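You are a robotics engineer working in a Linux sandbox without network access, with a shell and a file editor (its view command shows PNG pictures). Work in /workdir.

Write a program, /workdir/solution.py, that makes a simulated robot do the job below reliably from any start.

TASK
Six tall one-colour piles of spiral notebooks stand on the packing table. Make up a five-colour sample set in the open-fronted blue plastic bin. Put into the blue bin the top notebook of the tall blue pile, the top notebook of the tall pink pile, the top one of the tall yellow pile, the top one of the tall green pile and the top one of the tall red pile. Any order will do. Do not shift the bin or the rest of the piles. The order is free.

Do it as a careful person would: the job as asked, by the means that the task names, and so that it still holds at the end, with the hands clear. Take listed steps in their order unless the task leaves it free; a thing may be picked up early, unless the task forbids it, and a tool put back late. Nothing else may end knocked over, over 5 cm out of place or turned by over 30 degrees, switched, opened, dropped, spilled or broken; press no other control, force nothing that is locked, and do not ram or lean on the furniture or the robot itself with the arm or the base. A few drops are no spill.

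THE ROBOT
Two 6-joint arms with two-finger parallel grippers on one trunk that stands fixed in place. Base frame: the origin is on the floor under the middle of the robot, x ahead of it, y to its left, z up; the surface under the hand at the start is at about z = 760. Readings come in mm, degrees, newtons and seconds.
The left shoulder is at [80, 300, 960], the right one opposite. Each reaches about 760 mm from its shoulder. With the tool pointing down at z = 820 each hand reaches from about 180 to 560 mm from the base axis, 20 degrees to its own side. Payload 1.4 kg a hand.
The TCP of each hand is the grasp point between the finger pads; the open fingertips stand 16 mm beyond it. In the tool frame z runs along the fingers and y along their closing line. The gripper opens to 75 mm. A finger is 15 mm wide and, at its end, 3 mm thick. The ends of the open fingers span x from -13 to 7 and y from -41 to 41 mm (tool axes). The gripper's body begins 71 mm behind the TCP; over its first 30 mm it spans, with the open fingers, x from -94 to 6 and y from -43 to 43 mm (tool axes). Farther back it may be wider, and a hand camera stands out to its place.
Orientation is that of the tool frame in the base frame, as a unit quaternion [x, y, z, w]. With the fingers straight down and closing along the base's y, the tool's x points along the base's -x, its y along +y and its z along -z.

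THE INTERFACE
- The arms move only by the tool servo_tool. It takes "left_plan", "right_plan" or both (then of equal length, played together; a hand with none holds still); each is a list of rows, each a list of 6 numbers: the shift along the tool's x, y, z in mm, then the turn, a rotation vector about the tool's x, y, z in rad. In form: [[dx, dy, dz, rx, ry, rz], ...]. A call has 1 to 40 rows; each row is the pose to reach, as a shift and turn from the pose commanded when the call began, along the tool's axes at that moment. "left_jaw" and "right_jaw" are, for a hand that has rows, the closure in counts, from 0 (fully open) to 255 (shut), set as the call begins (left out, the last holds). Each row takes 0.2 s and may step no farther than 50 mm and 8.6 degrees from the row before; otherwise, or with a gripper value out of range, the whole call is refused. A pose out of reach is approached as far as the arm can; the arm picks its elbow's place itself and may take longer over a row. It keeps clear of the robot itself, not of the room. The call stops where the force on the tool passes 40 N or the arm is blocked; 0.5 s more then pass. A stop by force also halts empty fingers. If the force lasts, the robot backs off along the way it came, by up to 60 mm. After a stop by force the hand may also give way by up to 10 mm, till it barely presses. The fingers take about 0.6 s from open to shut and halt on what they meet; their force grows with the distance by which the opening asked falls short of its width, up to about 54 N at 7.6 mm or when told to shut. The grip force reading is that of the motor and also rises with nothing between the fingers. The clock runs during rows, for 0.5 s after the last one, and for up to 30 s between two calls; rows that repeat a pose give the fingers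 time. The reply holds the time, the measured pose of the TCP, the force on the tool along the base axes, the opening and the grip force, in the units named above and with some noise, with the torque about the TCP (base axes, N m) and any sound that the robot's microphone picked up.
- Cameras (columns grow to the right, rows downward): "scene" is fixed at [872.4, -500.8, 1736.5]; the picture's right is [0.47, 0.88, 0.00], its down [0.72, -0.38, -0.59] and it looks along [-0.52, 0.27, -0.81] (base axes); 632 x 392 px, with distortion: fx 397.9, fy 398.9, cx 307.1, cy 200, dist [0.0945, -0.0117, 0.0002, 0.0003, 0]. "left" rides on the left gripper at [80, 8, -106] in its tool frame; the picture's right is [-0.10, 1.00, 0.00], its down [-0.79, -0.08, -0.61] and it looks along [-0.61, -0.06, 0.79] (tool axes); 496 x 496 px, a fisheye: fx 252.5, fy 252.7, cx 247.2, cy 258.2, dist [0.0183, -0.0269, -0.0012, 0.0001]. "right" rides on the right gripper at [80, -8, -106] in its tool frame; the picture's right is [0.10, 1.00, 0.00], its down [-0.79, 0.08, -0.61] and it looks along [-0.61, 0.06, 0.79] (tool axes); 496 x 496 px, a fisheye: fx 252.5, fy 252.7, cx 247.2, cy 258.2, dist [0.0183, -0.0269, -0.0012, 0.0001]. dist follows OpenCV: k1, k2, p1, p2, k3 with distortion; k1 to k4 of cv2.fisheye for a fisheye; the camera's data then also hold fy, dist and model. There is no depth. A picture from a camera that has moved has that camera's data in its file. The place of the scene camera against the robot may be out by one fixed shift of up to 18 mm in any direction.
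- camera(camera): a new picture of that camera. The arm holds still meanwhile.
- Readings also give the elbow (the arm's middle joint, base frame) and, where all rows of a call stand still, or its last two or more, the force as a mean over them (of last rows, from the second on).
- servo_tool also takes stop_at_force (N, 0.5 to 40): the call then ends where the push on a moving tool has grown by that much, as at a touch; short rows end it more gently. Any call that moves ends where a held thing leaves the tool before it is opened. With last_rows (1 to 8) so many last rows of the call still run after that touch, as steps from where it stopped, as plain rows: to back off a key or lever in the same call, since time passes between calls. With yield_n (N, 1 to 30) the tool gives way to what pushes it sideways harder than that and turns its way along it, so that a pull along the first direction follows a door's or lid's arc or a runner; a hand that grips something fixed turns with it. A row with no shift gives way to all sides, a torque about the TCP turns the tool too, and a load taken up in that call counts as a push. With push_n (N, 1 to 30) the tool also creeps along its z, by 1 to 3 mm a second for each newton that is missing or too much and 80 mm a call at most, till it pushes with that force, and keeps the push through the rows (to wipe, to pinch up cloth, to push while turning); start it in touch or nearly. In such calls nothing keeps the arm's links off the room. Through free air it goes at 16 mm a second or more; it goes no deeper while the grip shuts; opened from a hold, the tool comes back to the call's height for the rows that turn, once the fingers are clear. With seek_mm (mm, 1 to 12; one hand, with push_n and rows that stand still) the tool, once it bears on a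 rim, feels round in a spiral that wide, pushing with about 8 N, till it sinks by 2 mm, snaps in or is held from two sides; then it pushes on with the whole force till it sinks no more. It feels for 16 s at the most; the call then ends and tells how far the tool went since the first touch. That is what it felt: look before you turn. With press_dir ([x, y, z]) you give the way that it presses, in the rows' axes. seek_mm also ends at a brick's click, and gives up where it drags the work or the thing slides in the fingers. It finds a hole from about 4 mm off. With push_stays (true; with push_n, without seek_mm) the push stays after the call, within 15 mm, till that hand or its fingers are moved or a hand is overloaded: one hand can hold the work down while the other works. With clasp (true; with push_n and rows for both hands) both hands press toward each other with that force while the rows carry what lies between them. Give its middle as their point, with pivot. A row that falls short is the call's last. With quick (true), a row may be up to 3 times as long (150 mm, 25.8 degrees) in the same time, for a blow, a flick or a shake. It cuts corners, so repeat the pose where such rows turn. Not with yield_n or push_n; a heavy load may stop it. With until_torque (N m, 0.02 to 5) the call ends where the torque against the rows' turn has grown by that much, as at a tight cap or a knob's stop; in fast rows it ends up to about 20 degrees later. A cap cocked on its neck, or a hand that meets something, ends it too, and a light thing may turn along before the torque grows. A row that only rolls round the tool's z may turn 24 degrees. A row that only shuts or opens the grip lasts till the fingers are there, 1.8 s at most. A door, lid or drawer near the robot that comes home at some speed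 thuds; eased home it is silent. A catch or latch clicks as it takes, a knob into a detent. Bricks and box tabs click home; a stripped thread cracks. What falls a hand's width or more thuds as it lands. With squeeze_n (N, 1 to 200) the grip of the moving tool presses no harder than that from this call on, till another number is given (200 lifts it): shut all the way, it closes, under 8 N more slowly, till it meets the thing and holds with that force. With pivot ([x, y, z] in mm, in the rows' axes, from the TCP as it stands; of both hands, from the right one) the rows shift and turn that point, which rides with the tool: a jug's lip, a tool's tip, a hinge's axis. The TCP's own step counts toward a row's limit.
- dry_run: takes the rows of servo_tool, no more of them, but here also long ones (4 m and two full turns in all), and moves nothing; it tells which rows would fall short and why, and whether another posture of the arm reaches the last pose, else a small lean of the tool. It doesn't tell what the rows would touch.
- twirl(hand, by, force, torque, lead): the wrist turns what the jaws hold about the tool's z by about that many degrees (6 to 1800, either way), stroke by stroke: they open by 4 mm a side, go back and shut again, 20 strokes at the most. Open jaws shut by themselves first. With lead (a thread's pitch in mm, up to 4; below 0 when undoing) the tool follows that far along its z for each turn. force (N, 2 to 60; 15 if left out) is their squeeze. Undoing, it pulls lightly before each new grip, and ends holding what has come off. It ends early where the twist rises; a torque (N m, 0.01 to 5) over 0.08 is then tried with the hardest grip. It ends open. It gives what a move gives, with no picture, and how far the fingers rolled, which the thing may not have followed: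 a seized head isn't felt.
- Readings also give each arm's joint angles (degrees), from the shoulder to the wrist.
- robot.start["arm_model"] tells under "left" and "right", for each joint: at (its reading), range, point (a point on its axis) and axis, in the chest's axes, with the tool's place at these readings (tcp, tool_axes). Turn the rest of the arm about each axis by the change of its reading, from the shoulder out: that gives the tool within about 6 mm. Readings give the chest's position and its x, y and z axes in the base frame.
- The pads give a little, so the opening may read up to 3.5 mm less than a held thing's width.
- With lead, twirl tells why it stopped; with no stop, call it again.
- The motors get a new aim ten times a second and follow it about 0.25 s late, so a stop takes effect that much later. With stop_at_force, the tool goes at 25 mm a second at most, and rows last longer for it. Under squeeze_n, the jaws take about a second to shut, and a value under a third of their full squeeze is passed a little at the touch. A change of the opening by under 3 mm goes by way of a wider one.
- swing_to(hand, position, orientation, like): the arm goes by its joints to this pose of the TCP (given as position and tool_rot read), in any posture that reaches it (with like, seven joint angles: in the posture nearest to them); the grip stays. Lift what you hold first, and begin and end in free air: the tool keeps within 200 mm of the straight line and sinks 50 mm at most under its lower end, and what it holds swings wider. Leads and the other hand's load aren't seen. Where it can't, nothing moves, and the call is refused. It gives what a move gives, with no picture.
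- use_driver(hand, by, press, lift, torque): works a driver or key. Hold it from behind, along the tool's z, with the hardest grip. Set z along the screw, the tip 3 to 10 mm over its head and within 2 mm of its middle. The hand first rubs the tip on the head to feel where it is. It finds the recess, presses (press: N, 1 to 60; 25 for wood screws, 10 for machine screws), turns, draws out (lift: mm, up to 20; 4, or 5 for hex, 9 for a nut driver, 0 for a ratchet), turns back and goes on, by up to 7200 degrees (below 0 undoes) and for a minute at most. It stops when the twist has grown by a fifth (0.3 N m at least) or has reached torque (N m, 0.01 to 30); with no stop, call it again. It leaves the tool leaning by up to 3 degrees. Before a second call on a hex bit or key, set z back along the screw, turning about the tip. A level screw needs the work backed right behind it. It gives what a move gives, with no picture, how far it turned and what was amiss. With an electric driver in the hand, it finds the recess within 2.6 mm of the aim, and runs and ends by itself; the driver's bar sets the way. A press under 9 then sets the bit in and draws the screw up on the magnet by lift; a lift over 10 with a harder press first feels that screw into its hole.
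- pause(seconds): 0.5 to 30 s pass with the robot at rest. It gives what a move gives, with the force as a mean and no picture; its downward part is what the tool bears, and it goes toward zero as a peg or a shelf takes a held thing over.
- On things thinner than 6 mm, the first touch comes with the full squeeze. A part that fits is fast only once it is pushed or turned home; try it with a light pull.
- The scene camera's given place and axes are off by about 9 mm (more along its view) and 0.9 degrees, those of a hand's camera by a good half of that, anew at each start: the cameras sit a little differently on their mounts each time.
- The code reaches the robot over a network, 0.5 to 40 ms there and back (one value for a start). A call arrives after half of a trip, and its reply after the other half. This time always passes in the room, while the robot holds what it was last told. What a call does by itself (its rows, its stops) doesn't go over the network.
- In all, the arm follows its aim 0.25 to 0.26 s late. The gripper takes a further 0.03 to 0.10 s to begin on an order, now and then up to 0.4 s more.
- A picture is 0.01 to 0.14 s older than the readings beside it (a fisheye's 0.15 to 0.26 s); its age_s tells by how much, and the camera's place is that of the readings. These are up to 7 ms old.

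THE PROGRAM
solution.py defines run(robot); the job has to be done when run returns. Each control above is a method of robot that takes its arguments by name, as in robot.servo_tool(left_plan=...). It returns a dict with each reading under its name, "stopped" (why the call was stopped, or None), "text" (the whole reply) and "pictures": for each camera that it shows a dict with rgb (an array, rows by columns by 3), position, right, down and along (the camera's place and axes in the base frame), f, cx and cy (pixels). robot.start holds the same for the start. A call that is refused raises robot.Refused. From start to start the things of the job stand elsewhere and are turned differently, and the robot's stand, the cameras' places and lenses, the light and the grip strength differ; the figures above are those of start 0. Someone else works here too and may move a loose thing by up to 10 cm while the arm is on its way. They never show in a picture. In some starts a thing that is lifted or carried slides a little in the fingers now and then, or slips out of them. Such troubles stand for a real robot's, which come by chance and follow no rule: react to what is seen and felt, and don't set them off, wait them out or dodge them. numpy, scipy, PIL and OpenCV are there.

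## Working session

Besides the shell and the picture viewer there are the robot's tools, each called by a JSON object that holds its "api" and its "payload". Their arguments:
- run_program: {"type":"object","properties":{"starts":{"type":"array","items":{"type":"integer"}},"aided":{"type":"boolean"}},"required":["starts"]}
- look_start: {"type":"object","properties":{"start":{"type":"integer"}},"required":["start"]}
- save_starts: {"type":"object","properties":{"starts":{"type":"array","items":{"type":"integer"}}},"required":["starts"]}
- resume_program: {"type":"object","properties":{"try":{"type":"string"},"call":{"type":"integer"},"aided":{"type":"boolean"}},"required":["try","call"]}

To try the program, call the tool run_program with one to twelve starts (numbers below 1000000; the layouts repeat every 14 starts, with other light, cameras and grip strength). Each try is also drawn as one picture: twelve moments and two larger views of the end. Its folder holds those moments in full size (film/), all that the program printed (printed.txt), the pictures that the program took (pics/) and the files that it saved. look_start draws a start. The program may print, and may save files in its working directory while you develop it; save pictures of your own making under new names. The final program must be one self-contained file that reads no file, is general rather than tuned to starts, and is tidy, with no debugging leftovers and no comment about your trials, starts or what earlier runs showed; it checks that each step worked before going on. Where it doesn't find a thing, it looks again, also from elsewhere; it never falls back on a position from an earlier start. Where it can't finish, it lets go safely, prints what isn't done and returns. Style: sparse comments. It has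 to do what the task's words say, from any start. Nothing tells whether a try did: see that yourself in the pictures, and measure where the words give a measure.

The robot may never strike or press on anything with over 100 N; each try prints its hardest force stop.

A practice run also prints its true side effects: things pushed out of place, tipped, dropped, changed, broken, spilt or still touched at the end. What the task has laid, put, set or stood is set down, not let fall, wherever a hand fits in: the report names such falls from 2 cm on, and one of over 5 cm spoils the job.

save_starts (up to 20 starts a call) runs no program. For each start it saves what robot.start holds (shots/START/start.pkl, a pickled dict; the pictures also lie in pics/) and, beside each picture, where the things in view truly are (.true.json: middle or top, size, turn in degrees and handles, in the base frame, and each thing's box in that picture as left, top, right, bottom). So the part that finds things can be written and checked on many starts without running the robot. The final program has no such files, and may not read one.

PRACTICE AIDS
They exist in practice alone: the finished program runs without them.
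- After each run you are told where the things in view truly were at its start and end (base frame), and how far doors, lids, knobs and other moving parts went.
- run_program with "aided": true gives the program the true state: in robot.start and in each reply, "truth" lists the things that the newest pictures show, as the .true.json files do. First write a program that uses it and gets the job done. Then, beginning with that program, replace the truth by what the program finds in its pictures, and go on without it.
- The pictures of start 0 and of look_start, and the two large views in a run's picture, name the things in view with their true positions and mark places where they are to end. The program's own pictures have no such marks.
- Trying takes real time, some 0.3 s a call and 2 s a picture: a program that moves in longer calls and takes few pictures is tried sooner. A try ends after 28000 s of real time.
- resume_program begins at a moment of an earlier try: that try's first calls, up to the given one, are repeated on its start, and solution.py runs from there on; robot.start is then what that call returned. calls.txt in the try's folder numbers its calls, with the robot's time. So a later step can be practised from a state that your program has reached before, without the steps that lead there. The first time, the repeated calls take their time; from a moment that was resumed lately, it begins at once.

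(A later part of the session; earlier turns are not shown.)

```bash
cd /workdir/dev; cat job.py
```

```text
PILE_TOP = 912.0
TRIES, LIFTS = 3, 4


def side_by_side(A, B):
    x, y, _ = apply(inv(A), B[:3, 3])
    return 70 < abs(y) < 560 and abs(x) < 25 + 0.12 * abs(y) and gap(levelled(A), levelled(B))[1] < 21


def find_piles(view):
    """The top notebook of each pile in a wide view; those that stand in one row count more."""
    found = {c: notebook_places(view, c, (550, 0), 700, [PILE_TOP], range(-90, 91, 10), 3) for c in HUES}

    def merit(colour, score, T):
        beside = [max([s for s, other in found[c] if side_by_side(T, other)], default=0) for c in HUES if c != colour]
        return score + 0.3 * sum(beside)

    best = {c: max([(merit(c, s, T), T) for s, T in found[c]], key=lambda f: f[0], default=(0, None)) for c in HUES}
    return {c: T for c, (score, T) in best.items() if score > 1.0}


def notebook_near(view, colour, guess, radius):
    """The best fit within this radius, from one start after another until a fit is beyond doubt."""
    def starts():
        headings, readings = heading_of(guess) + np.array([-10, 0, 10]), (view, view.in_glare())
        for rise, seen in product((0, -10, 10, -20, 20, -32, 32), readings):
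            for _, T in notebook_places(seen, colour, guess[:2, 3], radius, [guess[2, 3] + rise], headings, 1):
                yield seen, T
        for x, y, seen in product((0, -18, 18), (0, -18, 18), readings):
            yield seen, guess @ shift(x, y)

    best = guess, 0.0
    for seen, start in starts():
        T, score = fit_notebook(seen, colour, start, [30, 30, 30, 5, 5, 10])
        if score < 0.35 or cover_colour(view, T) != colour:
            continue
        T, score = fit_notebook(seen, colour, T, [30, 30, 30, 5, 5, 10], scales=(1.4, 1.1, 0.8))
        score -= 0.02 * max(0, gap(T, levelled(T))[1] - 7) + 0.01 * max(0, abs(T[2, 3] - PILE_TOP) - 35)
        best = max(best, (T, score), key=lambda fit: fit[1])
        if best[1] > 0.72:
            break
    return best


def standing(bin_):
    return pose(turn(UP, heading_of(bin_)), [bin_[0, 3], bin_[1, 3], BENCH])


def bin_near(view, guess, radius, spread):
    """The bin within this radius; it counts as unmoved unless another place fits clearly better."""
    steps = np.arange(-radius, radius + 1, 45)
    T, score = best_bin(view, [guess @ shift(x, y) for x in steps for y in steps], spread)
    if radius and T is not None:
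        T, score = best_bin(view, [standing(T) @ spin(UP, deg) for deg in (-12, 0, 12)], spread)
    unmoved = best_bin(view, [guess], [3, 3, 2, 0.5, 0.5, 1], rough=())
    return unmoved if unmoved[1] > max(0.6, score - 0.08) else (T, score)


def wide_spread(view):
    return [60, 60, 15, 3, 3, 40] if view.fisheye else [60, 60, 10, 1, 1, 40]


def bin_anywhere(view, books):
    """The best bin in a wide view; blue things out of reach, among the piles or half out of sight don't count."""
    def possible(point, spare):
        within = np.hypot(point[0] - 80, abs(point[1]) - 300) < 720 + spare
        return within and (not books or clearance(np.r_[point, 70][None], pile_boxes(books.values())) > -spare)

    def in_sight(T):
        return sample(view.free, view.project(apply(T, bin_walls()))).mean() > 0.5

    fits = [best_bin(view, [pose(turn(UP, heading), spot) for heading in range(0, 360, 30)], wide_spread(view))
            for spot in blue_spots(view) if possible(spot, 80)]
    return max([(T, score) for T, score in fits if score and possible(T[:3, 3], 0) and in_sight(T)],
               key=lambda fit: fit[1], default=(None, 0.0))


@contextmanager
def reported(what):
    try:
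        yield
    except (Setback, np.linalg.LinAlgError, cv2.error) as setback:
        print(f"{what}: {setback}")
        note("SETBACK", what, setback)


class Job:
    def __init__(self, robot):
        self.robot = robot
        self.arms = [Arm(robot, "left"), Arm(robot, "right")]
        self.active = None
        self.bin, self.backward, self.hover, self.stack = None, np.zeros(3), None, []
        self.books, self.from_afar, self.tried = {}, set(), {colour: [] for colour in HUES}
        self.waiting, self.done = list(HUES), []
        self.lifted_from = {}
        self.lookouts = cycle(product(self.arms, (15, -20, -55)))

    def scene(self):
        return View(self.robot.camera(camera="scene")["pictures"]["scene"])

    def boxes(self):
        return pile_boxes(self.books.values()) + [CHEST]

    def travel(self, arm, goal):
        if self.active is not arm:
            self.park()
        self.active = arm
        arm.travel(goal, self.boxes() + [TABLES] + ([] if self.bin is None else [bin_block(self.bin, 20)]))

    def park(self):
        if self.active:
            self.travel(self.active, self.active.rest)
        self.active = None

    def views(self, hands_only):
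        """Pictures from one place after another; the hands go on from where their last search ended."""
        if not hands_only:
            self.park()
            yield self.scene()
        for arm, yaw in islice(self.lookouts, 6):
            if arm.load is None:
                self.travel(arm, arm.lookout(yaw))
                yield arm.look()

    def survey(self):
        for arm in self.arms:
            self.active = arm
            arm.way_out = [shift(0, 0, 90) @ arm.now]
            self.park()
        view = self.scene()
        self.books = find_piles(view)
        self.from_afar = set(self.books)
        T, score = self.search_bin(view)
        note("survey", score, list(self.books))
        if score > 0.55:
            self.bin = standing(T)

    def right_way_round(self, view, T, score, spread):
        """The bin's ends look alike from some places, so every picture has its say on which is the back."""
        if T is None:
            return T, score
        turned, rival = best_bin(view, [T @ spin(UP, 180) @ shift(x) for x in (-25, 25)], spread)
        if max(score, rival) > 0.5:
            self.backward += (score - rival) * T[:3, 0]
        note("   way", score, rival, float(self.backward @ T[:3, 0]))
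        return (T, score) if self.backward @ T[:3, 0] >= 0 else (turned, rival)

    def search_bin(self, view):
        return self.right_way_round(view, *bin_anywhere(view, self.books), wide_spread(view))

    def find_bin(self, hands_only=False):
        for view in self.views(hands_only):
            T, score = self.search_bin(view)
            note("find_bin", score)
            if score > 0.55:
                self.bin = standing(T)
                return view
        raise Setback("the bin is nowhere to be seen")

    def find_pile(self, colour):
        for view in self.views(hands_only=False):
            found = find_piles(view)
            note("find_pile", list(found))
            if colour in found and (colour not in self.books or gap(found[colour], self.books[colour])[0] > 40):
                self.books = found | self.books | {colour: found[colour]}
                return
        raise Setback("its pile is nowhere to be seen")

    def see_bin(self, arm, guess, radius):
        view = arm.look()
        spread = [10, 10, 3, 0.6, 0.6, 4] if arm.sightings else [30, 30, 12, 3, 3, 10]
        T, score = self.right_way_round(view, *bin_near(view, guess, radius, spread), spread)
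        note("bin", score, offset(guess, T) if T is not None else None)
        if score < 0.5:
            T, score = self.search_bin(view)
            note("anywhere", score)
        if score < 0.5:
            self.find_bin(hands_only=not arm.sightings)
            raise Setback("the bin was not where it had seemed to be")
        far, angle = gap(T, guess)
        same = angle < 12 and far < (40 if arm.sightings else 80)
        T = arm.learn(T, self.bin if same else standing(T), np.array([20, 20, 4, 2, 2, 4]))
        view.T = arm.now @ arm.camera.mount
        self.bin = standing(T)
        note("   bias", arm.kin.bias, offset(self.bin, T))
        return T, view

    def choose(self, colour):
        """The arm, grasp and placing that suit both this notebook and the bin best."""
        boxes, places = self.boxes(), {}
        best, least = None, np.inf
        for (base, grasp), arm in product(GRASPS, self.arms):
            base += 1.5 * (self.active not in (None, arm))
            base += sum(1.5 * (a is arm) + 2.5 * (g.side == grasp.side) + (g == grasp) for a, g in self.tried[colour])
            if base >= least or arm.holds():
                continue
            cost = base + pick_cost(arm.kin, self.books[colour], grasp, boxes + [bin_block(self.bin, 20)])
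            key = arm, grasp.side, grasp.skew
            if cost < least and key not in places:
                places[key] = best_place(arm.kin, self.bin, self.stack, hold(grasp), boxes, least - base)
            if cost < least and places[key][0] and cost + places[key][2] < least:
                best, least = (arm, grasp, places[key][1]), cost + places[key][2]
        if best is None:
            found = find_piles(self.find_bin(hands_only=True))
            self.books |= {c: found[c] for c in self.from_afar & found.keys()}
            raise Setback("no arm reaches both the notebook and the bin")
        note("choose", best[0].side, best[1], least)
        return best

    def approach(self, colour):
        """Brings a hand above the notebook and finds it there."""
        if self.bin is None:
            self.find_bin()
        if colour not in self.books:
            self.find_pile(colour)
        for _ in range(5):
            guess = self.books[colour]
            arm, grasp, placing = self.choose(colour)
            self.hover = placing.hover
            if not arm.sightings:
                self.travel(arm, shift(0, 0, 20) @ self.hover)
                self.see_bin(arm, self.bin, 90)
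                continue
            self.travel(arm, pick_poses(guess, grasp).above)
            view = arm.look()
            book, score = notebook_near(view, colour, guess, 60)
            if score < 0.62:
                book, score = notebook_near(view, colour, guess, 160)
            note("above", colour, arm.side, grasp, score, offset(guess, book))
            if score < 0.62:
                self.tried[colour].append((arm, grasp))
                if len(self.tried[colour]) % 2 == 0:
                    self.find_pile(colour)
                continue
            if gap(guess, book)[0] < 70:
                book = arm.learn(book, guess, np.array([20, 20, 12, 3, 3, 5]))
                view.T = arm.now @ arm.camera.mount
            note("   bias", arm.kin.bias, offset(guess, book), book[:3, 3])
            self.update_piles(view, colour, book)
            if gap(guess, book)[0] < 50 and pick_cost(arm.kin, book, grasp, [bin_block(self.bin, 10)]) < 7:
                return arm, grasp, book
        raise Setback("no steady view of the notebook")

    def update_piles(self, view, colour, book):
        error = shift(*(book - self.books[colour])[:2, 3])
        if colour in self.from_afar and np.linalg.norm(error[:3, 3]) < 60:
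            for other in self.from_afar:
                self.books[other] = error @ self.books[other]
        self.from_afar.discard(colour)
        self.books[colour] = levelled(book)
        for other in HUES.keys() - self.books.keys():
            T, score = notebook_near(view, other, levelled(book), 250)
            note("other", other, score, T[:3, 3])
            if score > 0.55 and side_by_side(book, T):
                self.books[other] = levelled(T)

    def sight(self, arm, colour, book):
        view = arm.look()
        seen, score = fit_notebook(view, colour, book, [10, 10, 10, 3, 3, 4])
        if score < 0.74:
            note("WEAK", score, offset(book, seen))
            seen, score = max((seen, score), notebook_near(view, colour, book, 45), key=lambda fit: fit[1])
        note("sight", score, offset(book, seen))
        if score < 0.65:
            raise Setback("lost sight of the notebook")
        return seen

    def one_layer_down(self, colour, book):
        """Whether this is the notebook that lay under one that has been lifted and lost."""
        if colour not in self.lifted_from:
            return False
        arm, joints, relative = self.lifted_from[colour]
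        ahead, _, above = apply(inv(levelled(arm.kin.forward(joints) @ relative)), book[:3, 3])
        note("again", ahead, above)
        return above < -LAYER / 2 and ahead > 0

    def pinch(self, colour):
        """Creeps up on the notebook, looking again at each stop, and shuts the fingers on its near end."""
        arm, grasp, book = self.approach(colour)
        self.tried[colour].append((arm, grasp))
        for stage, within, steady in (("before", 4, 14), ("edge", 2, 7)):
            for _ in range(3):
                poses = pick_poses(book, grasp)
                arm.way_out = [shift(*-8 * book[:3, 0]) @ poses.before, poses.above]
                arm.settle(getattr(poses, stage), within, step=5 * within)
                book, before = self.sight(arm, colour, book), book
                note(stage, offset(getattr(poses, stage), arm.now))
                if gap(book, before)[0] < steady:
                    break
            else:
                raise Setback("the notebook shows in a new place each time")
        if self.one_layer_down(colour, book):
            self.waiting.remove(colour)
            raise Setback("the notebook is no longer on its pile")
        sighting = arm, arm.joints, inv(arm.now) @ book
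        for _ in range(2):
            poses = pick_poses(book, grasp)
            arm.settle(poses.under, 2.5, step=8)
            pushed = apply(inv(book) @ self.sight(arm, colour, book), NEAR_EDGE) - NEAR_EDGE
            note("under", pushed, offset(poses.under, arm.now))
            if pushed[0] > 10 or abs(pushed[2]) > 6:
                raise Setback("the finger did not get under the notebook")
            if pushed[0] < 3.5:
                break
            book = book @ shift(min(pushed[0], 6))
        arm.way_out.insert(0, poses.under)
        arm.settle(poses.shut, 3, step=8)
        arm.grip(255)
        note("gap", arm.opening)
        if arm.opening > THICK and not arm.holds():
            arm.grip(0)
            raise Setback("the fingers met more than one notebook")
        arm.way_out = [poses.lifted, poses.away]
        if not arm.holds():
            raise Setback("the fingers missed the notebook")
        self.tried[colour].pop()
        self.lifted_from[colour] = sighting
        arm.pinched, arm.swivel = hold(grasp), 0
        arm.way_in = [arm.kin.inverse(T) for T in pick_poses(book @ shift(-16), grasp)]
        return arm

    def lift(self, colour):
        for _ in range(LIFTS):
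            arm = self.pinch(colour)
            with reported(colour):
                arm.withdraw()
            held(arm, "away")
            if arm.holds():
                return arm
        raise Setback("the notebook keeps slipping out of the fingers")

    def put_back(self, arm):
        """Returns the notebook to its pile, as straight as the arm's reach allows."""
        for share in (1, 0.5, 0):
            poses = Pick(*[swivelled(arm.kin.forward(q), share * arm.swivel) for q in arm.way_in])
            if min(map(arm.kin.margin, poses)) > 2:
                break
        self.travel(arm, poses.away)
        arm.settle(poses.lifted, 4)
        arm.settle(poses.shut, 3, step=8)
        arm.grip(0)
        arm.pinched, arm.way_out = None, [poses.under, poses.before, poses.above]

    def placing(self, arm, bin_, favoured=None):
        lean, poses, _ = best_place(arm.kin, bin_, self.stack, arm.load, self.boxes(), favoured=favoured)
        if poses is None:
            raise Setback("this hand does not get into the bin")
        note(lean, len(poses.lay))
        return lean, poses

    def line_up(self, arm):
        """Carries the notebook over the bin, till neither the bin nor the grip as seen calls for another place."""
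        bin_ = self.bin
        lean, poses = self.placing(arm, bin_)
        for radius in (90, 0, 0, 0):
            self.travel(arm, poses.hover)
            bin_, view = self.see_bin(arm, bin_, radius)
            arm.swivel = arm.swivel_in(view)
            lean, poses = self.placing(arm, bin_, lean)
            far, angle = gap(arm.now, poses.hover)
            if far < 45 and angle < 12:
                return bin_, lean, poses
        raise Setback("no steady view of the bin and the notebook")

    def place(self, arm):
        """Stands the notebook in the bin, loosens the grip and lets the notebook down on the lower finger."""
        bin_, lean, poses = self.line_up(arm)
        arm.settle(poses.hover, 6)
        self.hover, arm.way_out = poses.hover, [poses.hover]
        arm.settle(poses.low, 5)
        close, view = self.see_bin(arm, bin_, 0)
        if max(gap(close, bin_)) > 25:
            raise Setback("the bin has moved")
        # From here the wall may hide the notebook's tip, which reads as a swivel the other way.
        if arm.swivel_in(view) > arm.swivel + 12:
            raise Setback("the notebook has turned in the fingers")
        poses = place_poses(arm.kin, close, self.stack, arm.load, lean, self.boxes())[0] or poses
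        arm.way_out.insert(0, poses.low)
        arm.settle(shift(0, 0, 16) @ poses.down, 3, step=10)
        arm.glide(shift(0, 0, 6) @ poses.down, step=4)
        lag, sag = arm.lag, arm.sag
        with reported("setting down"):
            arm.glide(poses.deepest, step=3)
        note("deepest", (arm.now - poses.down)[:3, 3], poses.lying[2, 3] + 750)
        held(arm, "down")
        arm.sag = sag
        arm.glide(poses.loose, step=4, lag=lag, jaw=200)
        arm.pinched, arm.way_out = None, poses.out
        self.stack.append(shift(15 * lean.way) @ poses.lying)
        arm.grip(0, 3)
        if poses.lay:
            arm.glide(*poses.lay, step=8)
            note("laid", offset(poses.lay[-1], arm.now))

    def lies_in_bin(self, arm, colour):
        for rise in (0, 40, 80):
            with reported("looking into the bin"):
                if gap(arm.now, shift(0, 0, rise) @ self.hover)[0] > 25:
                    self.travel(arm, shift(0, 0, rise) @ self.hover)
                bin_, view = self.see_bin(arm, self.bin, 45)
                note("area", area_in_bin(view, colour, bin_))
                if area_in_bin(view, colour, bin_) > 25:
                    return True
        return False

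    def transfer(self, colour):
        arm = self.lift(colour)
        placed = len(self.stack)
        for _ in range(TRIES):
            with reported(colour):
                self.place(arm)
            if not arm.holds():
                break
        else:
            return self.put_back(arm)
        if len(self.stack) > placed:
            self.waiting.remove(colour)
        arm.withdraw()
        if not self.lies_in_bin(arm, colour):
            raise Setback("the notebook does not show in the bin")
        self.done.append(colour)
        if colour in self.waiting:
            self.waiting.remove(colour)
            self.stack.append(shift(0, 0, BIN_FLOOR + LAYER * (len(self.stack) + 1)))

    def work(self):
        tries = dict.fromkeys(HUES, 0)
        while any(tries[colour] < TRIES for colour in self.waiting):
            colour = min(self.waiting, key=lambda c: (tries[c], c not in self.books))
            tries[colour] += 1
            with reported(colour):
                self.transfer(colour)

    def finish(self):
        for arm in self.arms:
            if arm.holds():
                with reported("putting back"):
                    self.put_back(arm)
        with reported("parking"):
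            self.park()
        missing = [colour for colour in HUES if colour not in self.done]
        print("Not seen in the bin: " + ", ".join(missing) if missing else "All five notebooks lie in the bin.")


def run(robot):
    job = Job(robot)
    with reported("surveying"):
        job.survey()
    job.work()
    job.finish()
```

```bash
cd /workdir/runs/026_start159; ls; cat printed.txt; cut -c1-220 calls.txt | sed -n 1,70p; ls pics | head -80 | tr '\n' ' '
```

```text
calls.txt
film
film.png
pics
printed.txt
solution.py
blue: the left arm stopped in row 12 (left hand): the held thing left the tool; the commanded pose is now the measured one
blue: the notebook does not show in the bin
pink: the left arm stopped in row 10 (left hand): the held thing left the tool; the commanded pose is now the measured one
pink: the notebook does not show in the bin
red: the notebook has left the fingers
red: the notebook is no longer on its pile
blue: the notebook is no longer on its pile
pink: the notebook is no longer on its pile
Not seen in the bin: blue, pink, red
1 2.7 s servo_tool
2 5.7 s servo_tool
3 7.8 s servo_tool
4 10.8 s servo_tool
5 10.8 s camera
6 21.9 s servo_tool
7 21.9 s camera
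8 28.1 s servo_tool
9 28.2 s camera
10 30.9 s servo_tool
11 31.8 s servo_tool
12 31.9 s camera
13 33.8 s servo_tool
14 34.7 s servo_tool
15 34.8 s camera
16 37.2 s servo_tool
17 37.2 s camera
18 39.2 s servo_tool
19 40.2 s servo_tool
20 42.1 s servo_tool
21 44.3 s servo_tool
22 47.4 s servo_tool
23 49.1 s servo_tool
24 50.9 s servo_tool
25 50.9 s camera
26 52.7 s servo_tool
27 52.8 s camera
28 54.7 s servo_tool
29 54.8 s camera
30 59.1 s servo_tool
31 59.2 s camera
32 61.6 s servo_tool
33 61.7 s camera
34 63.3 s servo_tool
35 64.2 s servo_tool
36 64.2 s camera
37 66.2 s servo_tool
38 66.2 s camera
39 68.5 s servo_tool
40 69.5 s servo_tool
41 70.4 s servo_tool
42 71.3 s servo_tool
43 73.1 s servo_tool
44 75.2 s servo_tool
45 77.9 s servo_tool
46 79.7 s servo_tool
47 81.2 s servo_tool
48 81.2 s camera
49 83.2 s servo_tool
50 83.3 s camera
51 85.1 s servo_tool
52 85.1 s camera
53 89.7 s servo_tool
54 89.8 s camera
55 92.8 s servo_tool
56 92.9 s camera
57 94.7 s servo_tool
58 94.7 s camera
59 96.6 s servo_tool
60 96.7 s camera
61 99.1 s servo_tool
62 100.0 s servo_tool
63 101.7 s servo_tool
64 103.9 s servo_tool
65 107.0 s servo_tool
66 107.1 s camera
67 110.2 s servo_tool
68 110.3 s camera
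69 112.0 s servo_tool
70 113.3 s servo_tool
000_left.json 000_left.png 000_right.json 000_right.png 000_scene.json 000_scene.png 007_scene.json 007_scene.png 010_left.json 010_left.png 013_left.json 013_left.png 016_left.json 016_left.png 020_left.json 020_left.png 022_left.json 022_left.png 033_left.json 033_left.png 035_left.json 035_left.png 037_left.json 037_left.png 040_left.json 040_left.png 042_left.json 042_left.png 046_left.json 046_left.png 048_left.json 048_left.png 061_left.json 061_left.png 063_left.json 063_left.png 065_left.json 065_left.png 068_left.json 068_left.png 070_left.json 070_left.png 072_left.json 072_left.png 075_left.json 075_left.png 082_left.json 082_left.png 085_left.json 085_left.png 095_left.json 095_left.png 097_left.json 097_left.png 100_left.json 100_left.png 102_left.json 102_left.png 104_left.json 104_left.png 112_left.json 112_left.png 114_left.json 114_left.png 124_left.json 124_left.png 126_left.json 126_left.png 128_left.json 128_left.png 131_left.json 131_left.png 133_left.json 133_left.png 141_left.json 141_left.png 143_left.json 143_left.png 146_left.json 146_left.png 
```

```bash
cd /workdir/dev; cat dbg.py; cat build.sh; cat t23.py
```

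```text
import pickle, traceback, time
np.set_printoptions(precision=1, suppress=True, linewidth=200)
LOG = []; WALL=[0,0]; T0=time.time()
def note(*a):
    print(file=open('notes.txt','a'), *[('%.2f' % x if isinstance(x, float) else tuple(x) if isinstance(x, tuple) else x) for x in a], flush=True)
def held(arm, tag):
    arm.look(); r = LOG[-1][1]
    for u in r.get('truth', []):
        if u['name'] == 'spiral notebook' and 10 < u['tilt'] < 170: note('  true', tag, u['centre'], u['tilt'], u['foot_top_z'], apply(inv(arm.now), u['centre']))
class Spy:
    def __init__(self, robot): self.robot, self.start, self.Refused = robot, robot.start, robot.Refused
    def servo_tool(self, **k):
        t=time.time(); r = self.robot.servo_tool(**k); WALL[0]+=time.time()-t; LOG.append(('move', dict({a: b for a, b in r.items() if a != 'pictures'}, order=k)))
        for a in r:
            if 'reach' in a or 'sound' in a or 'heard' in a: note('!!', r['t'], a, r[a])
        if r['stopped']: note('!! STOP', r['t'], r['stopped'])
        return r
    def camera(self, **k):
        t=time.time(); r = self.robot.camera(**k); WALL[1]+=time.time()-t; LOG.append(('look', r))
        for u in r.get('truth', []):
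            if u['name'] == 'parts bin':
                key = (u['centre'], u['yaw'])
                if key != getattr(self, 'bin', None): note('  true bin', key)
                self.bin = key
        return r
_play = Arm.play
def play(self, *a):
    try: return _play(self, *a)
    finally: LOG[-1][1].update(aim=self.aim, joints=self.joints, side=self.side)
Arm.play = play
_run = run
def run(robot):
    spy = Spy(robot)
    try: _run(spy)
    except Exception as e:
        note(traceback.format_exc()); print(repr(e))
        for c in ('scene', 'left', 'right'): spy.camera(camera=c)
    note('wall', time.time()-T0, WALL, time.process_time())
    pickle.dump([('start', robot.start)] + LOG, open('log.pkl', 'wb'))
cd /workdir/dev
if [ "$1" = final ]; then cat kin.py cam.py see.py plan.py arm.py job.py | python3 strip.py > ../solution.py
else cat kin.py cam.py see.py plan.py arm.py job.py dbg.py > ../solution.py; fi
import sys,glob
exec(open('kin.py').read()+open('cam.py').read()+open('see.py').read()+open('plan.py').read()+open('arm.py').read()+open('job.py').read()+open('util.py').read())
def mk(d):
    v=View.__new__(View); v.__dict__=dict(d); v.free=v.free.astype(np.float32)
def mk(d):
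    v=View.__new__(View); v.__dict__=dict(d); v.free=v.free.astype(np.float32)
    if 'burnt_tint' not in d: v.burnt_tint=0.0; v.rgb=balanced(v.rgb)
    return v
if __name__=='__main__':
  for f in sorted(glob.glob('../tmp/fits_*.pkl'))[int(sys.argv[1])::2]:
    line=f[-12:-4]
    for o in pickle.load(open(f,'rb')):
        kind='L' if o['guess'][2,3]<850 else 'O' if o['arg']==250 else 'A' if o['call']=='notebook_near' else 'f'
        if kind in 'LO': continue
        T,s=globals()[o['call']](mk(o['view']),o['colour'],o['guess'],o['arg']); d=np.linalg.norm(apply(T,NEAR_EDGE)-apply(o['T'],NEAR_EDGE))
        line+=(' |'+o['colour'][0] if kind=='A' else '')+' %2.0f'%(100*s)+('(%2.0f,%.0fmm)'%(100*o['score'],d) if d>1.5 or abs(s-o['score'])>0.04 else '')
    print(line)
```

```bash
cd /workdir/runs/026_start159; python3 -c "
from PIL import Image
import glob
names=['020','022','046','048','072','075','102','104']
ims=[Image.open('pics/%s_left.png'%n) for n in names]
W=496
m=Image.new('RGB',(W*4,W*2))
for i,im in enumerate(ims): m.paste(im,((i%4)*W,(i//4)*W))
m.save('/workdir/tmp/m159.png')
"; cd /workdir/dev; sh build.sh; wc -l ../solution.py
```

```text
1494 ../solution.py
```

View /workdir/tmp/m159.png

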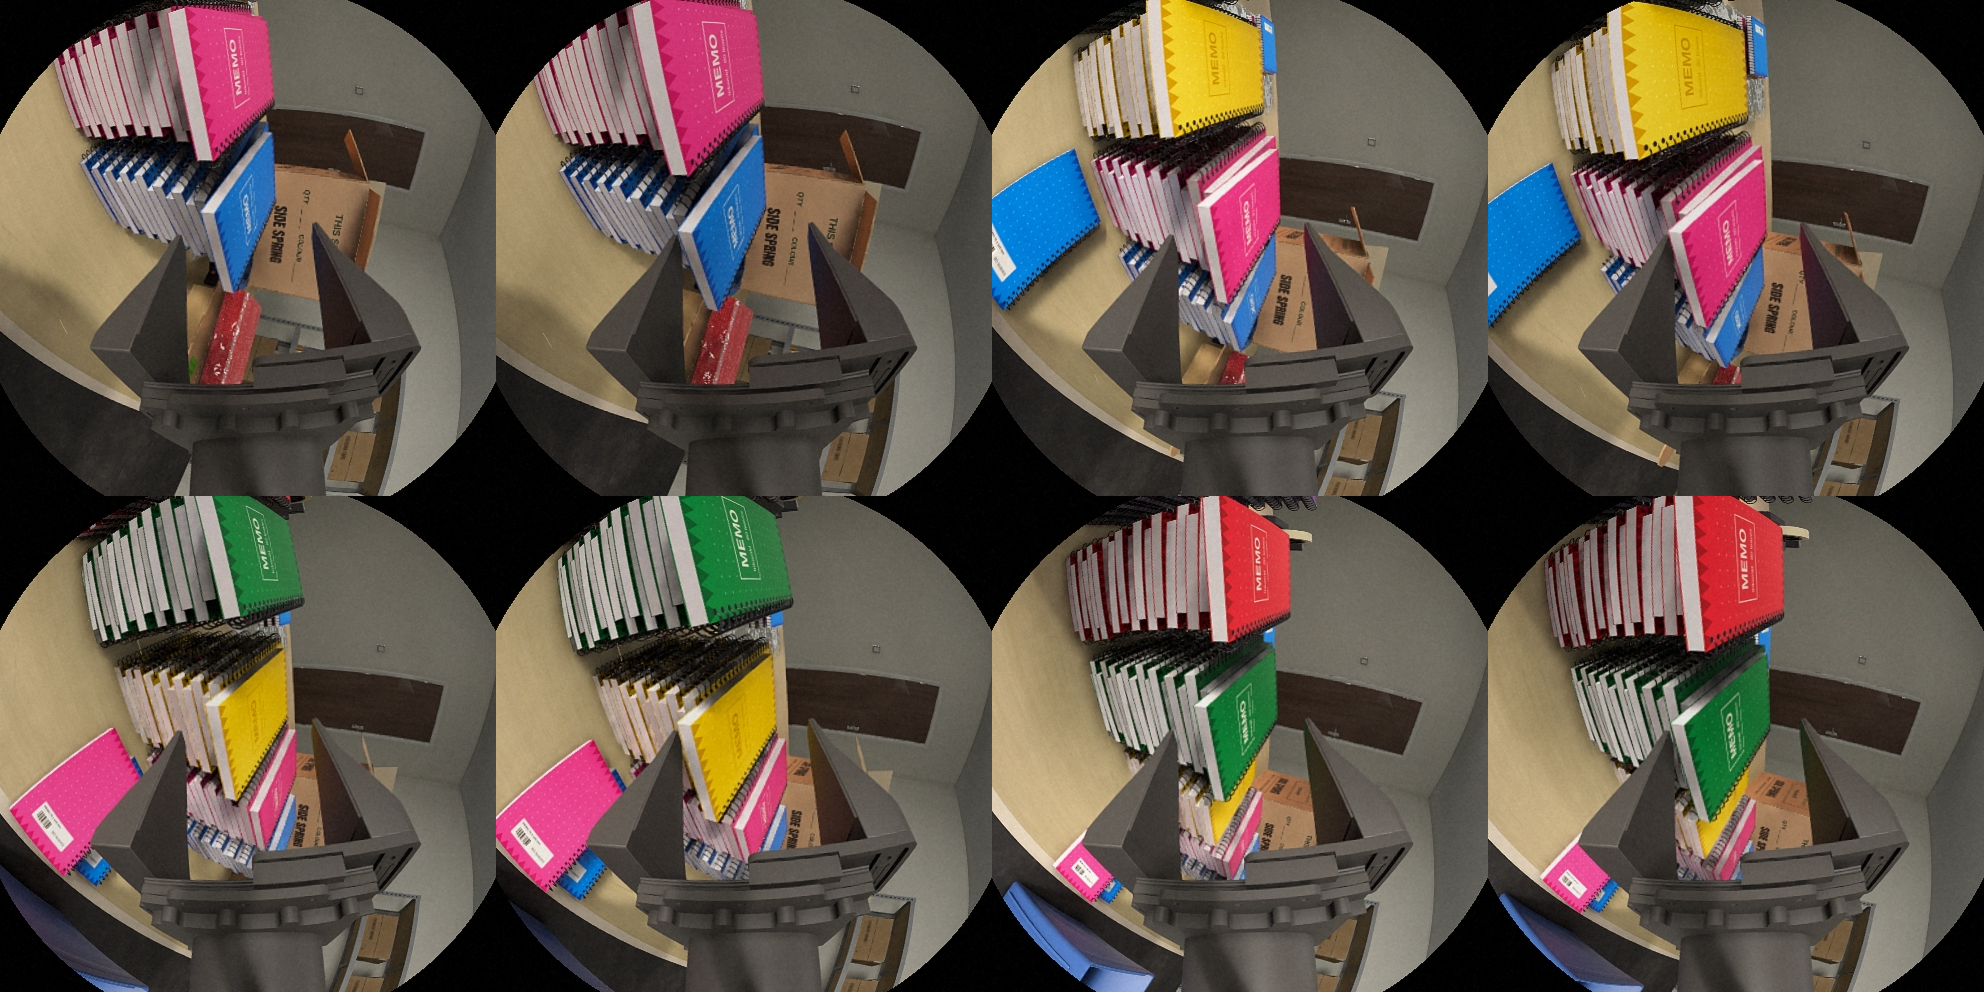

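{"api": "run_program", "payload": {"starts": [157,159,160], "aided": true}}

```text
start 157: the program ran to its end; ended at 244 s after 141 calls; force stops 0; side effects: none; picture: runs/027_start157/film.png
truly, at the start (base frame, mm): spiral notebook middle [715.0, -75.0, 906.0], turned 90.0 degrees; parts bin middle [399.0, 61.0, 822.0], turned -113.0 degrees; spiral notebook middle [720.0, 28.0, 906.0], turned 90.0 degrees; spiral notebook middle [715.0, 142.0, 896.0], turned 90.0 degrees; spiral notebook middle [719.0, 372.0, 924.0], turned 90.0 degrees; spiral notebook middle [714.0, 262.0, 916.0], turned 90.0 degrees; far ear of the mailer box flap middle [572.0, -299.0, 826.0], turned to 0.0 degrees (shut 95.0, open 0.0); mailer box flap middle [681.0, -295.0, 826.0], turned to 0.1 degrees (shut 100.0, open 0.0); wrapped exercise book pack middle [696.0, -382.0, 854.0], turned -68.0 degrees; exercise book middle [688.0, -407.0, 832.0], turned -70.0 degrees; notebook cover middle [714.0, 267.0, 919.0], turned to -0.0 degrees (shut 0.0, open 185.0); notebook cover middle [719.0, 376.0, 928.0], turned to -0.0 degrees (shut 0.0, open 185.0); spiral notebook middle [732.0, 278.0, 896.0], turned -90.0 degrees; notebook cover middle [732.0, 273.0, 900.0], turned to -0.0 degrees (shut 0.0, open 185.0); stiff spiral notebook middle [733.0, 277.0, 878.0], turned -88.0 degrees; mailer box lid middle [696.0, -451.0, 826.0], turned to -0.0 degrees (shut 0.0, open 170.0)
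truly, at the end (base frame, mm): spiral notebook middle [446.0, 54.0, 769.0], turned 63.0 degrees; parts bin middle [399.0, 61.0, 822.0], turned -113.0 degrees; spiral notebook middle [445.0, 57.0, 789.0], turned 63.0 degrees; spiral notebook middle [443.0, 63.0, 809.0], turned 63.0 degrees; far ear of the mailer box flap middle [572.0, -299.0, 826.0], turned to 0.0 degrees (shut 95.0, open 0.0); wrapped exercise book pack middle [696.0, -382.0, 854.0], turned -68.0 degrees; exercise book middle [688.0, -407.0, 832.0], turned -70.0 degrees; mailer box lid middle [696.0, -451.0, 826.0], turned to -0.0 degrees (shut 0.0, open 170.0); binding coil middle [689.0, 658.0, 886.0], turned -176.0 degrees; notebook cover middle [744.0, 373.0, 918.0], turned to -0.0 degrees (shut 0.0, open 185.0); spiral notebook middle [744.0, 385.0, 905.0], turned -94.0 degrees; spiral notebook middle [743.0, 368.0, 913.0], turned 86.0 degrees; mailer box flap middle [681.0, -295.0, 826.0], turned to 0.1 degrees (shut 100.0, open 0.0); stiff spiral notebook middle [743.0, 369.0, 896.0], turned 88.0 degrees; stiff spiral notebook middle [746.0, 384.0, 888.0], turned -94.0 degrees; binding coil middle [704.0, 659.0, 886.0], turned -176.0 degrees
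truly, parts that move: far ear of the mailer box flap turns from 95 (shut) to 0 (open) degrees: 0 at the start, 0 to 0 on the way, 0 at the end; mailer box flap turns from 100 (shut) to 0 (open) degrees: 0.1 at the start, 0.1 to 0.1 on the way, 0.1 at the end; notebook cover turns from 0 (shut) to 185 (open) degrees: -0 at the start, -0 to -0 on the way, -0 at the end; notebook cover turns from 0 (shut) to 185 (open) degrees: -0 at the start, -0 to -0 on the way, -0 at the end; notebook cover turns from 0 (shut) to 185 (open) degrees: -0 at the start, -0 to -0 on the way, -0 at the end; mailer box lid turns from 0 (shut) to 170 (open) degrees: -0 at the start, -0 to -0 on the way, -0 at the end; notebook cover turns from 0 (shut) to 185 (open) degrees: -0 at the start, -0 to -0 on the way, -0 at the end; notebook cover turns from 0 (shut) to 185 (open) degrees: -0 at the start, -0 to -0 on the way, -0 at the end
All five notebooks lie in the bin.

start 159: the program ran to its end; ended at 232 s after 145 calls; force stops 0; side effects: none; picture: runs/027_start159/film.png
truly, at the start (base frame, mm): spiral notebook middle [765.0, -25.0, 906.0], turned 90.0 degrees; parts bin middle [434.0, 160.0, 822.0], turned -89.0 degrees; spiral notebook middle [770.0, 78.0, 906.0], turned 90.0 degrees; spiral notebook middle [765.0, 192.0, 896.0], turned 90.0 degrees; spiral notebook middle [769.0, 422.0, 924.0], turned 90.0 degrees; spiral notebook middle [764.0, 312.0, 916.0], turned 90.0 degrees; far ear of the mailer box flap middle [622.0, -249.0, 826.0], turned to 0.0 degrees (shut 95.0, open 0.0); mailer box flap middle [731.0, -245.0, 826.0], turned to 0.1 degrees (shut 100.0, open 0.0); exercise book middle [738.0, -357.0, 832.0], turned -70.0 degrees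; wrapped exercise book pack middle [746.0, -332.0, 854.0], turned -68.0 degrees; notebook cover middle [764.0, 317.0, 919.0], turned to -0.0 degrees (shut 0.0, open 185.0); mailer box lid middle [746.0, -401.0, 826.0], turned to -0.0 degrees (shut 0.0, open 170.0); mailer box middle [746.0, -398.0, 792.0], turned 95.0 degrees; notebook cover middle [765.0, 196.0, 900.0], turned to -0.0 degrees (shut 0.0, open 185.0); notebook cover middle [782.0, 323.0, 900.0], turned to -0.0 degrees (shut 0.0, open 185.0); spiral notebook middle [782.0, 328.0, 896.0], turned -90.0 degrees
truly, at the end (base frame, mm): spiral notebook middle [478.0, 165.0, 769.0], turned 88.0 degrees; parts bin middle [434.0, 160.0, 822.0], turned -89.0 degrees; spiral notebook middle [472.0, 172.0, 789.0], turned 86.0 degrees; spiral notebook middle [481.0, 181.0, 809.0], turned 91.0 degrees; spiral notebook middle [460.0, 185.0, 798.0], turned 87.0 degrees; notebook cover middle [460.0, 190.0, 801.0], turned to -0.0 degrees (shut 0.0, open 185.0); notebook cover middle [481.0, 187.0, 812.0], turned to -0.0 degrees (shut 0.0, open 185.0); notebook cover middle [473.0, 177.0, 792.0], turned to -0.0 degrees (shut 0.0, open 185.0); far ear of the mailer box flap middle [622.0, -249.0, 826.0], turned to 0.0 degrees (shut 95.0, open 0.0)
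truly, parts that move: far ear of the mailer box flap turns from 95 (shut) to 0 (open) degrees: 0 at the start, 0 to 0 on the way, 0 at the end; mailer box flap turns from 100 (shut) to 0 (open) degrees: 0.1 at the start, 0.1 to 0.1 on the way, 0.1 at the end; notebook cover turns from 0 (shut) to 185 (open) degrees: -0 at the start, -0 to -0 on the way, -0 at the end; mailer box lid turns from 0 (shut) to 170 (open) degrees: -0 at the start, -0 to -0 on the way, -0 at the end; notebook cover turns from 0 (shut) to 185 (open) degrees: -0 at the start, -0 to -0 on the way, -0 at the end; notebook cover turns from 0 (shut) to 185 (open) degrees: -0 at the start, -0 to -0 on the way, -0 at the end; notebook cover turns from 0 (shut) to 185 (open) degrees: -0 at the start, -0 to -0 on the way, -0 at the end; notebook cover turns from 0 (shut) to 185 (open) degrees: -0 at the start, -0 to -0 on the way, -0 at the end
All five notebooks lie in the bin.

start 160: the program ran to its end; ended at 250 s after 141 calls; force stops 0; side effects: none; picture: runs/027_start160/film.png
truly, at the start (base frame, mm): spiral notebook middle [715.0, -75.0, 906.0], turned 90.0 degrees; parts bin middle [418.0, 184.0, 822.0], turned -33.0 degrees; spiral notebook middle [720.0, 28.0, 906.0], turned 90.0 degrees; spiral notebook middle [715.0, 142.0, 896.0], turned 90.0 degrees; spiral notebook middle [719.0, 372.0, 924.0], turned 90.0 degrees; spiral notebook middle [714.0, 262.0, 916.0], turned 90.0 degrees; far ear of the mailer box flap middle [572.0, -299.0, 826.0], turned to 0.0 degrees (shut 95.0, open 0.0); mailer box flap middle [681.0, -295.0, 826.0], turned to 0.1 degrees (shut 100.0, open 0.0); wrapped exercise book pack middle [696.0, -382.0, 854.0], turned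 -68.0 degrees; exercise book middle [688.0, -407.0, 832.0], turned -70.0 degrees; notebook cover middle [714.0, 267.0, 919.0], turned to -0.0 degrees (shut 0.0, open 185.0); notebook cover middle [719.0, 376.0, 928.0], turned to -0.0 degrees (shut 0.0, open 185.0); spiral notebook middle [732.0, 278.0, 896.0], turned -90.0 degrees; notebook cover middle [732.0, 273.0, 900.0], turned to -0.0 degrees (shut 0.0, open 185.0); stiff spiral notebook middle [733.0, 277.0, 878.0], turned -88.0 degrees; mailer box lid middle [696.0, -451.0, 826.0], turned to -0.0 degrees (shut 0.0, open 170.0)
truly, at the end (base frame, mm): spiral notebook middle [431.0, 230.0, 769.0], turned 144.0 degrees; parts bin middle [418.0, 184.0, 822.0], turned -33.0 degrees; spiral notebook middle [431.0, 229.0, 780.0], turned 142.0 degrees; spiral notebook middle [434.0, 230.0, 791.0], turned 143.0 degrees; spiral notebook middle [428.0, 234.0, 809.0], turned 147.0 degrees; spiral notebook middle [443.0, 227.0, 802.0], turned 146.0 degrees; notebook cover middle [423.0, 237.0, 813.0], turned to -0.0 degrees (shut 0.0, open 185.0); notebook cover middle [438.0, 230.0, 805.0], turned to -0.0 degrees (shut 0.0, open 185.0); notebook cover middle [429.0, 233.0, 794.0], turned to -0.0 degrees (shut 0.0, open 185.0); notebook cover middle [427.0, 233.0, 784.0], turned to -0.0 degrees (shut 0.0, open 185.0); far ear of the mailer box flap middle [572.0, -299.0, 826.0], turned to 0.0 degrees (shut 95.0, open 0.0); exercise book middle [688.0, -407.0, 832.0], turned -70.0 degrees; wrapped exercise book pack middle [696.0, -382.0, 854.0], turned -68.0 degrees; mailer box lid middle [696.0, -451.0, 826.0], turned to -0.0 degrees (shut 0.0, open 170.0); binding coil middle [689.0, 658.0, 886.0], turned -176.0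 degrees; notebook cover middle [744.0, 373.0, 918.0], turned to -0.0 degrees (shut 0.0, open 185.0)
truly, parts that move: far ear of the mailer box flap turns from 95 (shut) to 0 (open) degrees: 0 at the start, 0 to 0 on the way, 0 at the end; mailer box flap turns from 100 (shut) to 0 (open) degrees: 0.1 at the start, 0.1 to 0.1 on the way, 0.1 at the end; notebook cover turns from 0 (shut) to 185 (open) degrees: -0 at the start, -0 to -0 on the way, -0 at the end; notebook cover turns from 0 (shut) to 185 (open) degrees: -0 at the start, -0 to -0 on the way, -0 at the end; notebook cover turns from 0 (shut) to 185 (open) degrees: -0 at the start, -0 to -0 on the way, -0 at the end; mailer box lid turns from 0 (shut) to 170 (open) degrees: -0 at the start, -0 to -0 on the way, -0 at the end; notebook cover turns from 0 (shut) to 185 (open) degrees: -0 at the start, -0 to -0 on the way, -0 at the end; notebook cover turns from 0 (shut) to 185 (open) degrees: -0 at the start, -0 to -0 on the way, -0 at the end
All five notebooks lie in the bin.
```

```bash
cd /workdir/runs; for s in 157 159 160; do echo == $s; grep -E "choose|^under|^gap|true away|true down|SETBACK|STOP|^grip" 027_start$s/notes.txt | cut -c1-170; done
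```

```text
== 157
choose left (1, 20, 0) 4.52
choose left (1, 20, 0) 4.52
choose left (1, 15, 0) 6.16
under [ 1.  -1.2  0.5] [ 0.9 -0.   0.1 -0.   0.1  0.1]
gap 7.80
  true away [663.0, -76.0, 981.0] 15 [959.0, 1004.0] [-28.   -4.6  69. ]
grip -1 -1 0.00
grip -2 -2 0.00
  true down [454.0, 51.0, 819.0] 57 [763.0, 875.0] [-27.8   7.   65.8]
choose left (1, 25, 0) 3.00
under [-0.2 -1.   0.4] [-1.2  0.5  1.2 -0.3  0.3  0.3]
gap 7.80
  true away [675.0, 28.0, 988.0] 25 [955.0, 1020.0] [-28.3   1.4  70.2]
grip 0 0 0.00
grip -1 -1 0.00
  true down [459.0, 48.0, 829.0] 56 [774.0, 885.0] [-26.8   8.1  69.5]
choose left (1, 25, 0) 2.36
under [-0.3 -0.3  0.9] [ 0.8  0.6 -1.  -0.   0.1  0.1]
gap 7.80
  true away [674.0, 136.0, 984.0] 25 [951.0, 1017.0] [-29.6   2.2  72.8]
grip -2 -2 0.00
grip -2 -24 0.15
  true down [462.0, 45.0, 845.0] 65 [784.0, 905.0] [-27.    7.2  70.2]
choose left (1, 25, 0) 1.97
under [-0.9  0.2  1.2] [-0.1 -1.  -0.3 -0.   0.2 -0.2]
gap 7.80
  true away [668.0, 270.0, 1005.0] 25 [971.0, 1040.0] [-23.6   5.6  68.2]
grip 0 0 0.00
grip -4 -8 1.00
  true down [457.0, 51.0, 850.0] 56 [795.0, 906.0] [-24.4   7.2  66.9]
choose left (1, 25, 0) 3.34
under [-0.2 -0.5  0.7] [ 0.5  1.1 -1.4 -0.   0.2  0.1]
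gap 7.80
  true away [675.0, 371.0, 1010.0] 25 [977.0, 1042.0] [-25.6   6.6  70.1]
grip 0 0 0.00
grip -4 -6 0.56
  true down [460.0, 48.0, 862.0] 56 [807.0, 917.0] [-26.4   7.6  69.2]
== 159
choose left (1, 20, -10) 6.88
choose left (1, 20, -10) 6.88
under [-0.6 -0.1 -0.4] [ 0.4  0.8 -0.1 -0.2  0.2 -0. ]
gap 7.60
  true away [718.0, -25.0, 983.0] 21 [955.0, 1011.0] [-22.7  -3.   71.4]
grip -2 -2 0.00
grip -23 -6 1.50
  true down [498.0, 166.0, 820.0] 58 [763.0, 877.0] [-21.3  -0.4  71. ]
choose left (1, 25, 0) 3.00
under [ 0.7  1.7 -0.3] [ 0.5 -1.8 -0.   0.1 -0.1  0.3]
gap 7.60
  true away [723.0, 81.0, 986.0] 26 [952.0, 1020.0] [-33.1  -3.5  66.5]
grip 1 1 0.00
grip 1 1 0.00
  true down [498.0, 172.0, 828.0] 57 [772.0, 885.0] [-29.7   0.6  67.3]
choose left (1, 25, 0) 2.31
under [-0.   0.3 -0. ] [-0.7 -0.6 -0.7 -0.5 -0.1  0. ]
gap 7.60
  true away [719.0, 188.0, 978.0] 25 [945.0, 1011.0] [-37.3  -0.7  69.3]
grip -1 -1 0.00
grip -24 -24 1.17
  true down [506.0, 169.0, 844.0] 65 [783.0, 905.0] [-33.3  -0.4  67.7]
choose left (1, 25, 0) 1.97
under [-0.3  0.3 -0.1] [ 0.2 -0.4 -0.4  0.   0.2 -0.1]
gap 7.60
  true away [718.0, 317.0, 1000.0] 25 [965.0, 1035.0] [-34.4   0.3  70. ]
grip 2 2 0.00
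grip -4 -5 0.65
  true down [497.0, 175.0, 850.0] 57 [794.0, 906.0] [-27.2   0.4  65.5]
choose left (1, 25, 0) 3.34
under [-0.   0.1  0.1] [ 1.2  0.7 -0.3 -0.2  0.1  0.2]
gap 7.60
  true away [723.0, 418.0, 1005.0] 26 [971.0, 1038.0] [-39.1   2.3  73. ]
grip 1 1 0.00
grip -4 -5 0.72
  true down [497.0, 172.0, 856.0] 57 [800.0, 912.0] [-31.3  -0.1  66.7]
== 160
choose right (1, 25, 0) 5.14
choose right (1, 25, 0) 5.14
under [-1.  -0.2 -0.2] [-0.8  1.1  0.7  0.1  0.2 -0.1]
gap 7.80
  true away [672.0, -76.0, 993.0] 24 [961.0, 1025.0] [-28.7  -1.2  53.3]
grip 0 0 0.00
grip -24 -24 0.96
  true down [436.0, 237.0, 815.0] 50 [763.0, 867.0] [-19.1  -7.4  58.7]
choose right (1, 25, 0) 4.03
under [-0.8 -0.3 -0.4] [-0.6  1.6  0.2  0.   0.1  0.1]
gap 7.80
  true away [675.0, 27.0, 990.0] 26 [956.0, 1024.0] [-29.5  -1.8  56.1]
grip 0 0 0.00
grip -24 -24 0.79
  true down [438.0, 236.0, 827.0] 50 [775.0, 879.0] [-22.2  -7.9  58.1]
choose left (1, 25, -10) 6.30
choose left (1, 25, 0) 4.43
under [-0.2  0.2 -0.4] [-0.3 -0.5 -0.8  0.1 -0.2  0.1]
gap 7.80
  true away [671.0, 139.0, 985.0] 24 [954.0, 1017.0] [-23.2  -5.   69.3]
grip -1 -1 0.00
grip -12 -12 1.26
  true down [442.0, 241.0, 843.0] 57 [786.0, 900.0] [-20.8   0.3  66.6]
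choose left (1, 25, -10) 5.41
under [-0.5  0.1 -0.1] [-0.1 -0.6  0.4 -0.2 -0.3  0. ]
gap 7.80
  true away [667.0, 268.0, 999.0] 26 [964.0, 1035.0] [-13.3  -4.6  73.2]
grip 2 2 0.00
grip -4 -8 0.63
  true down [450.0, 241.0, 854.0] 56 [796.0, 911.0] [-8.  -0.3 69.7]
choose left (1, 25, -10) 5.14
under [ 0.6 -0.4 -0.6] [-0.6  0.1  0.2 -0.2  0.  -0.1]
gap 7.80
  true away [675.0, 370.0, 1009.0] 26 [976.0, 1043.0] [-15.1  -0.2  73.7]
grip 2 2 0.00
grip -4 -7 0.42
  true down [450.0, 244.0, 862.0] 56 [806.0, 919.0] [-8.4 -1.2 71.1]
```

```bash
cd /workdir/runs; for s in 157 160; do echo == $s; cat 026_start$s/printed.txt; done; ls -d * | tr '\n' ' '; grep -l "left the tool\|left the fingers" */printed.txt
```

```text
== 157
red: the left arm stopped in row 8 (left hand): the held thing left the tool; the commanded pose is now the measured one
red: the notebook is no longer on its pile
Not seen in the bin: red
== 160
red: the left arm stopped in row 10 (left hand): the held thing left the tool; the commanded pose is now the measured one
red: the notebook does not show in the bin
red: the notebook is no longer on its pile
Not seen in the bin: red
002_start3 003_start3 004_start3 005_start3 006_start3 007_start3 008_start0 008_start1 008_start7 009_start0 009_start7 010_start10 010_start12 010_start13 010_start2 010_start5 010_start6 010_start8 010_start9 013_start101 013_start103 013_start104 013_start105 013_start106 013_start107 013_start108 013_start110 013_start111 013_start112 013_start113 013_start114 014_start104 015_start104 016_start104 017_start104 018_start115 018_start117 018_start118 018_start119 018_start120 018_start121 018_start122 018_start124 018_start125 018_start126 018_start127 018_start128 019_start119 019_start122 019_start133 019_start136 019_start139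 019_start140 019_start141 019_start142 020_start143 020_start145 020_start146 020_start147 020_start148 020_start149 020_start150 020_start152 020_start153 020_start154 020_start155 020_start156 021_start145 021_start147 021_start148 021_start155 022_start155 023_start147 023_start148 023_start155 024_start1 024_start6 024_start7 025_start1 025_start6 025_start7 026_start157 026_start159 026_start160 026_start161 026_start162 026_start163 026_start164 026_start166 026_start167 026_start168 026_start169 026_start170 027_start157 027_start159 027_start160 013_start104/printed.txt
018_start115/printed.txt
018_start127/printed.txt
019_start140/printed.txt
026_start157/printed.txt
026_start159/printed.txt
026_start160/printed.txt
```

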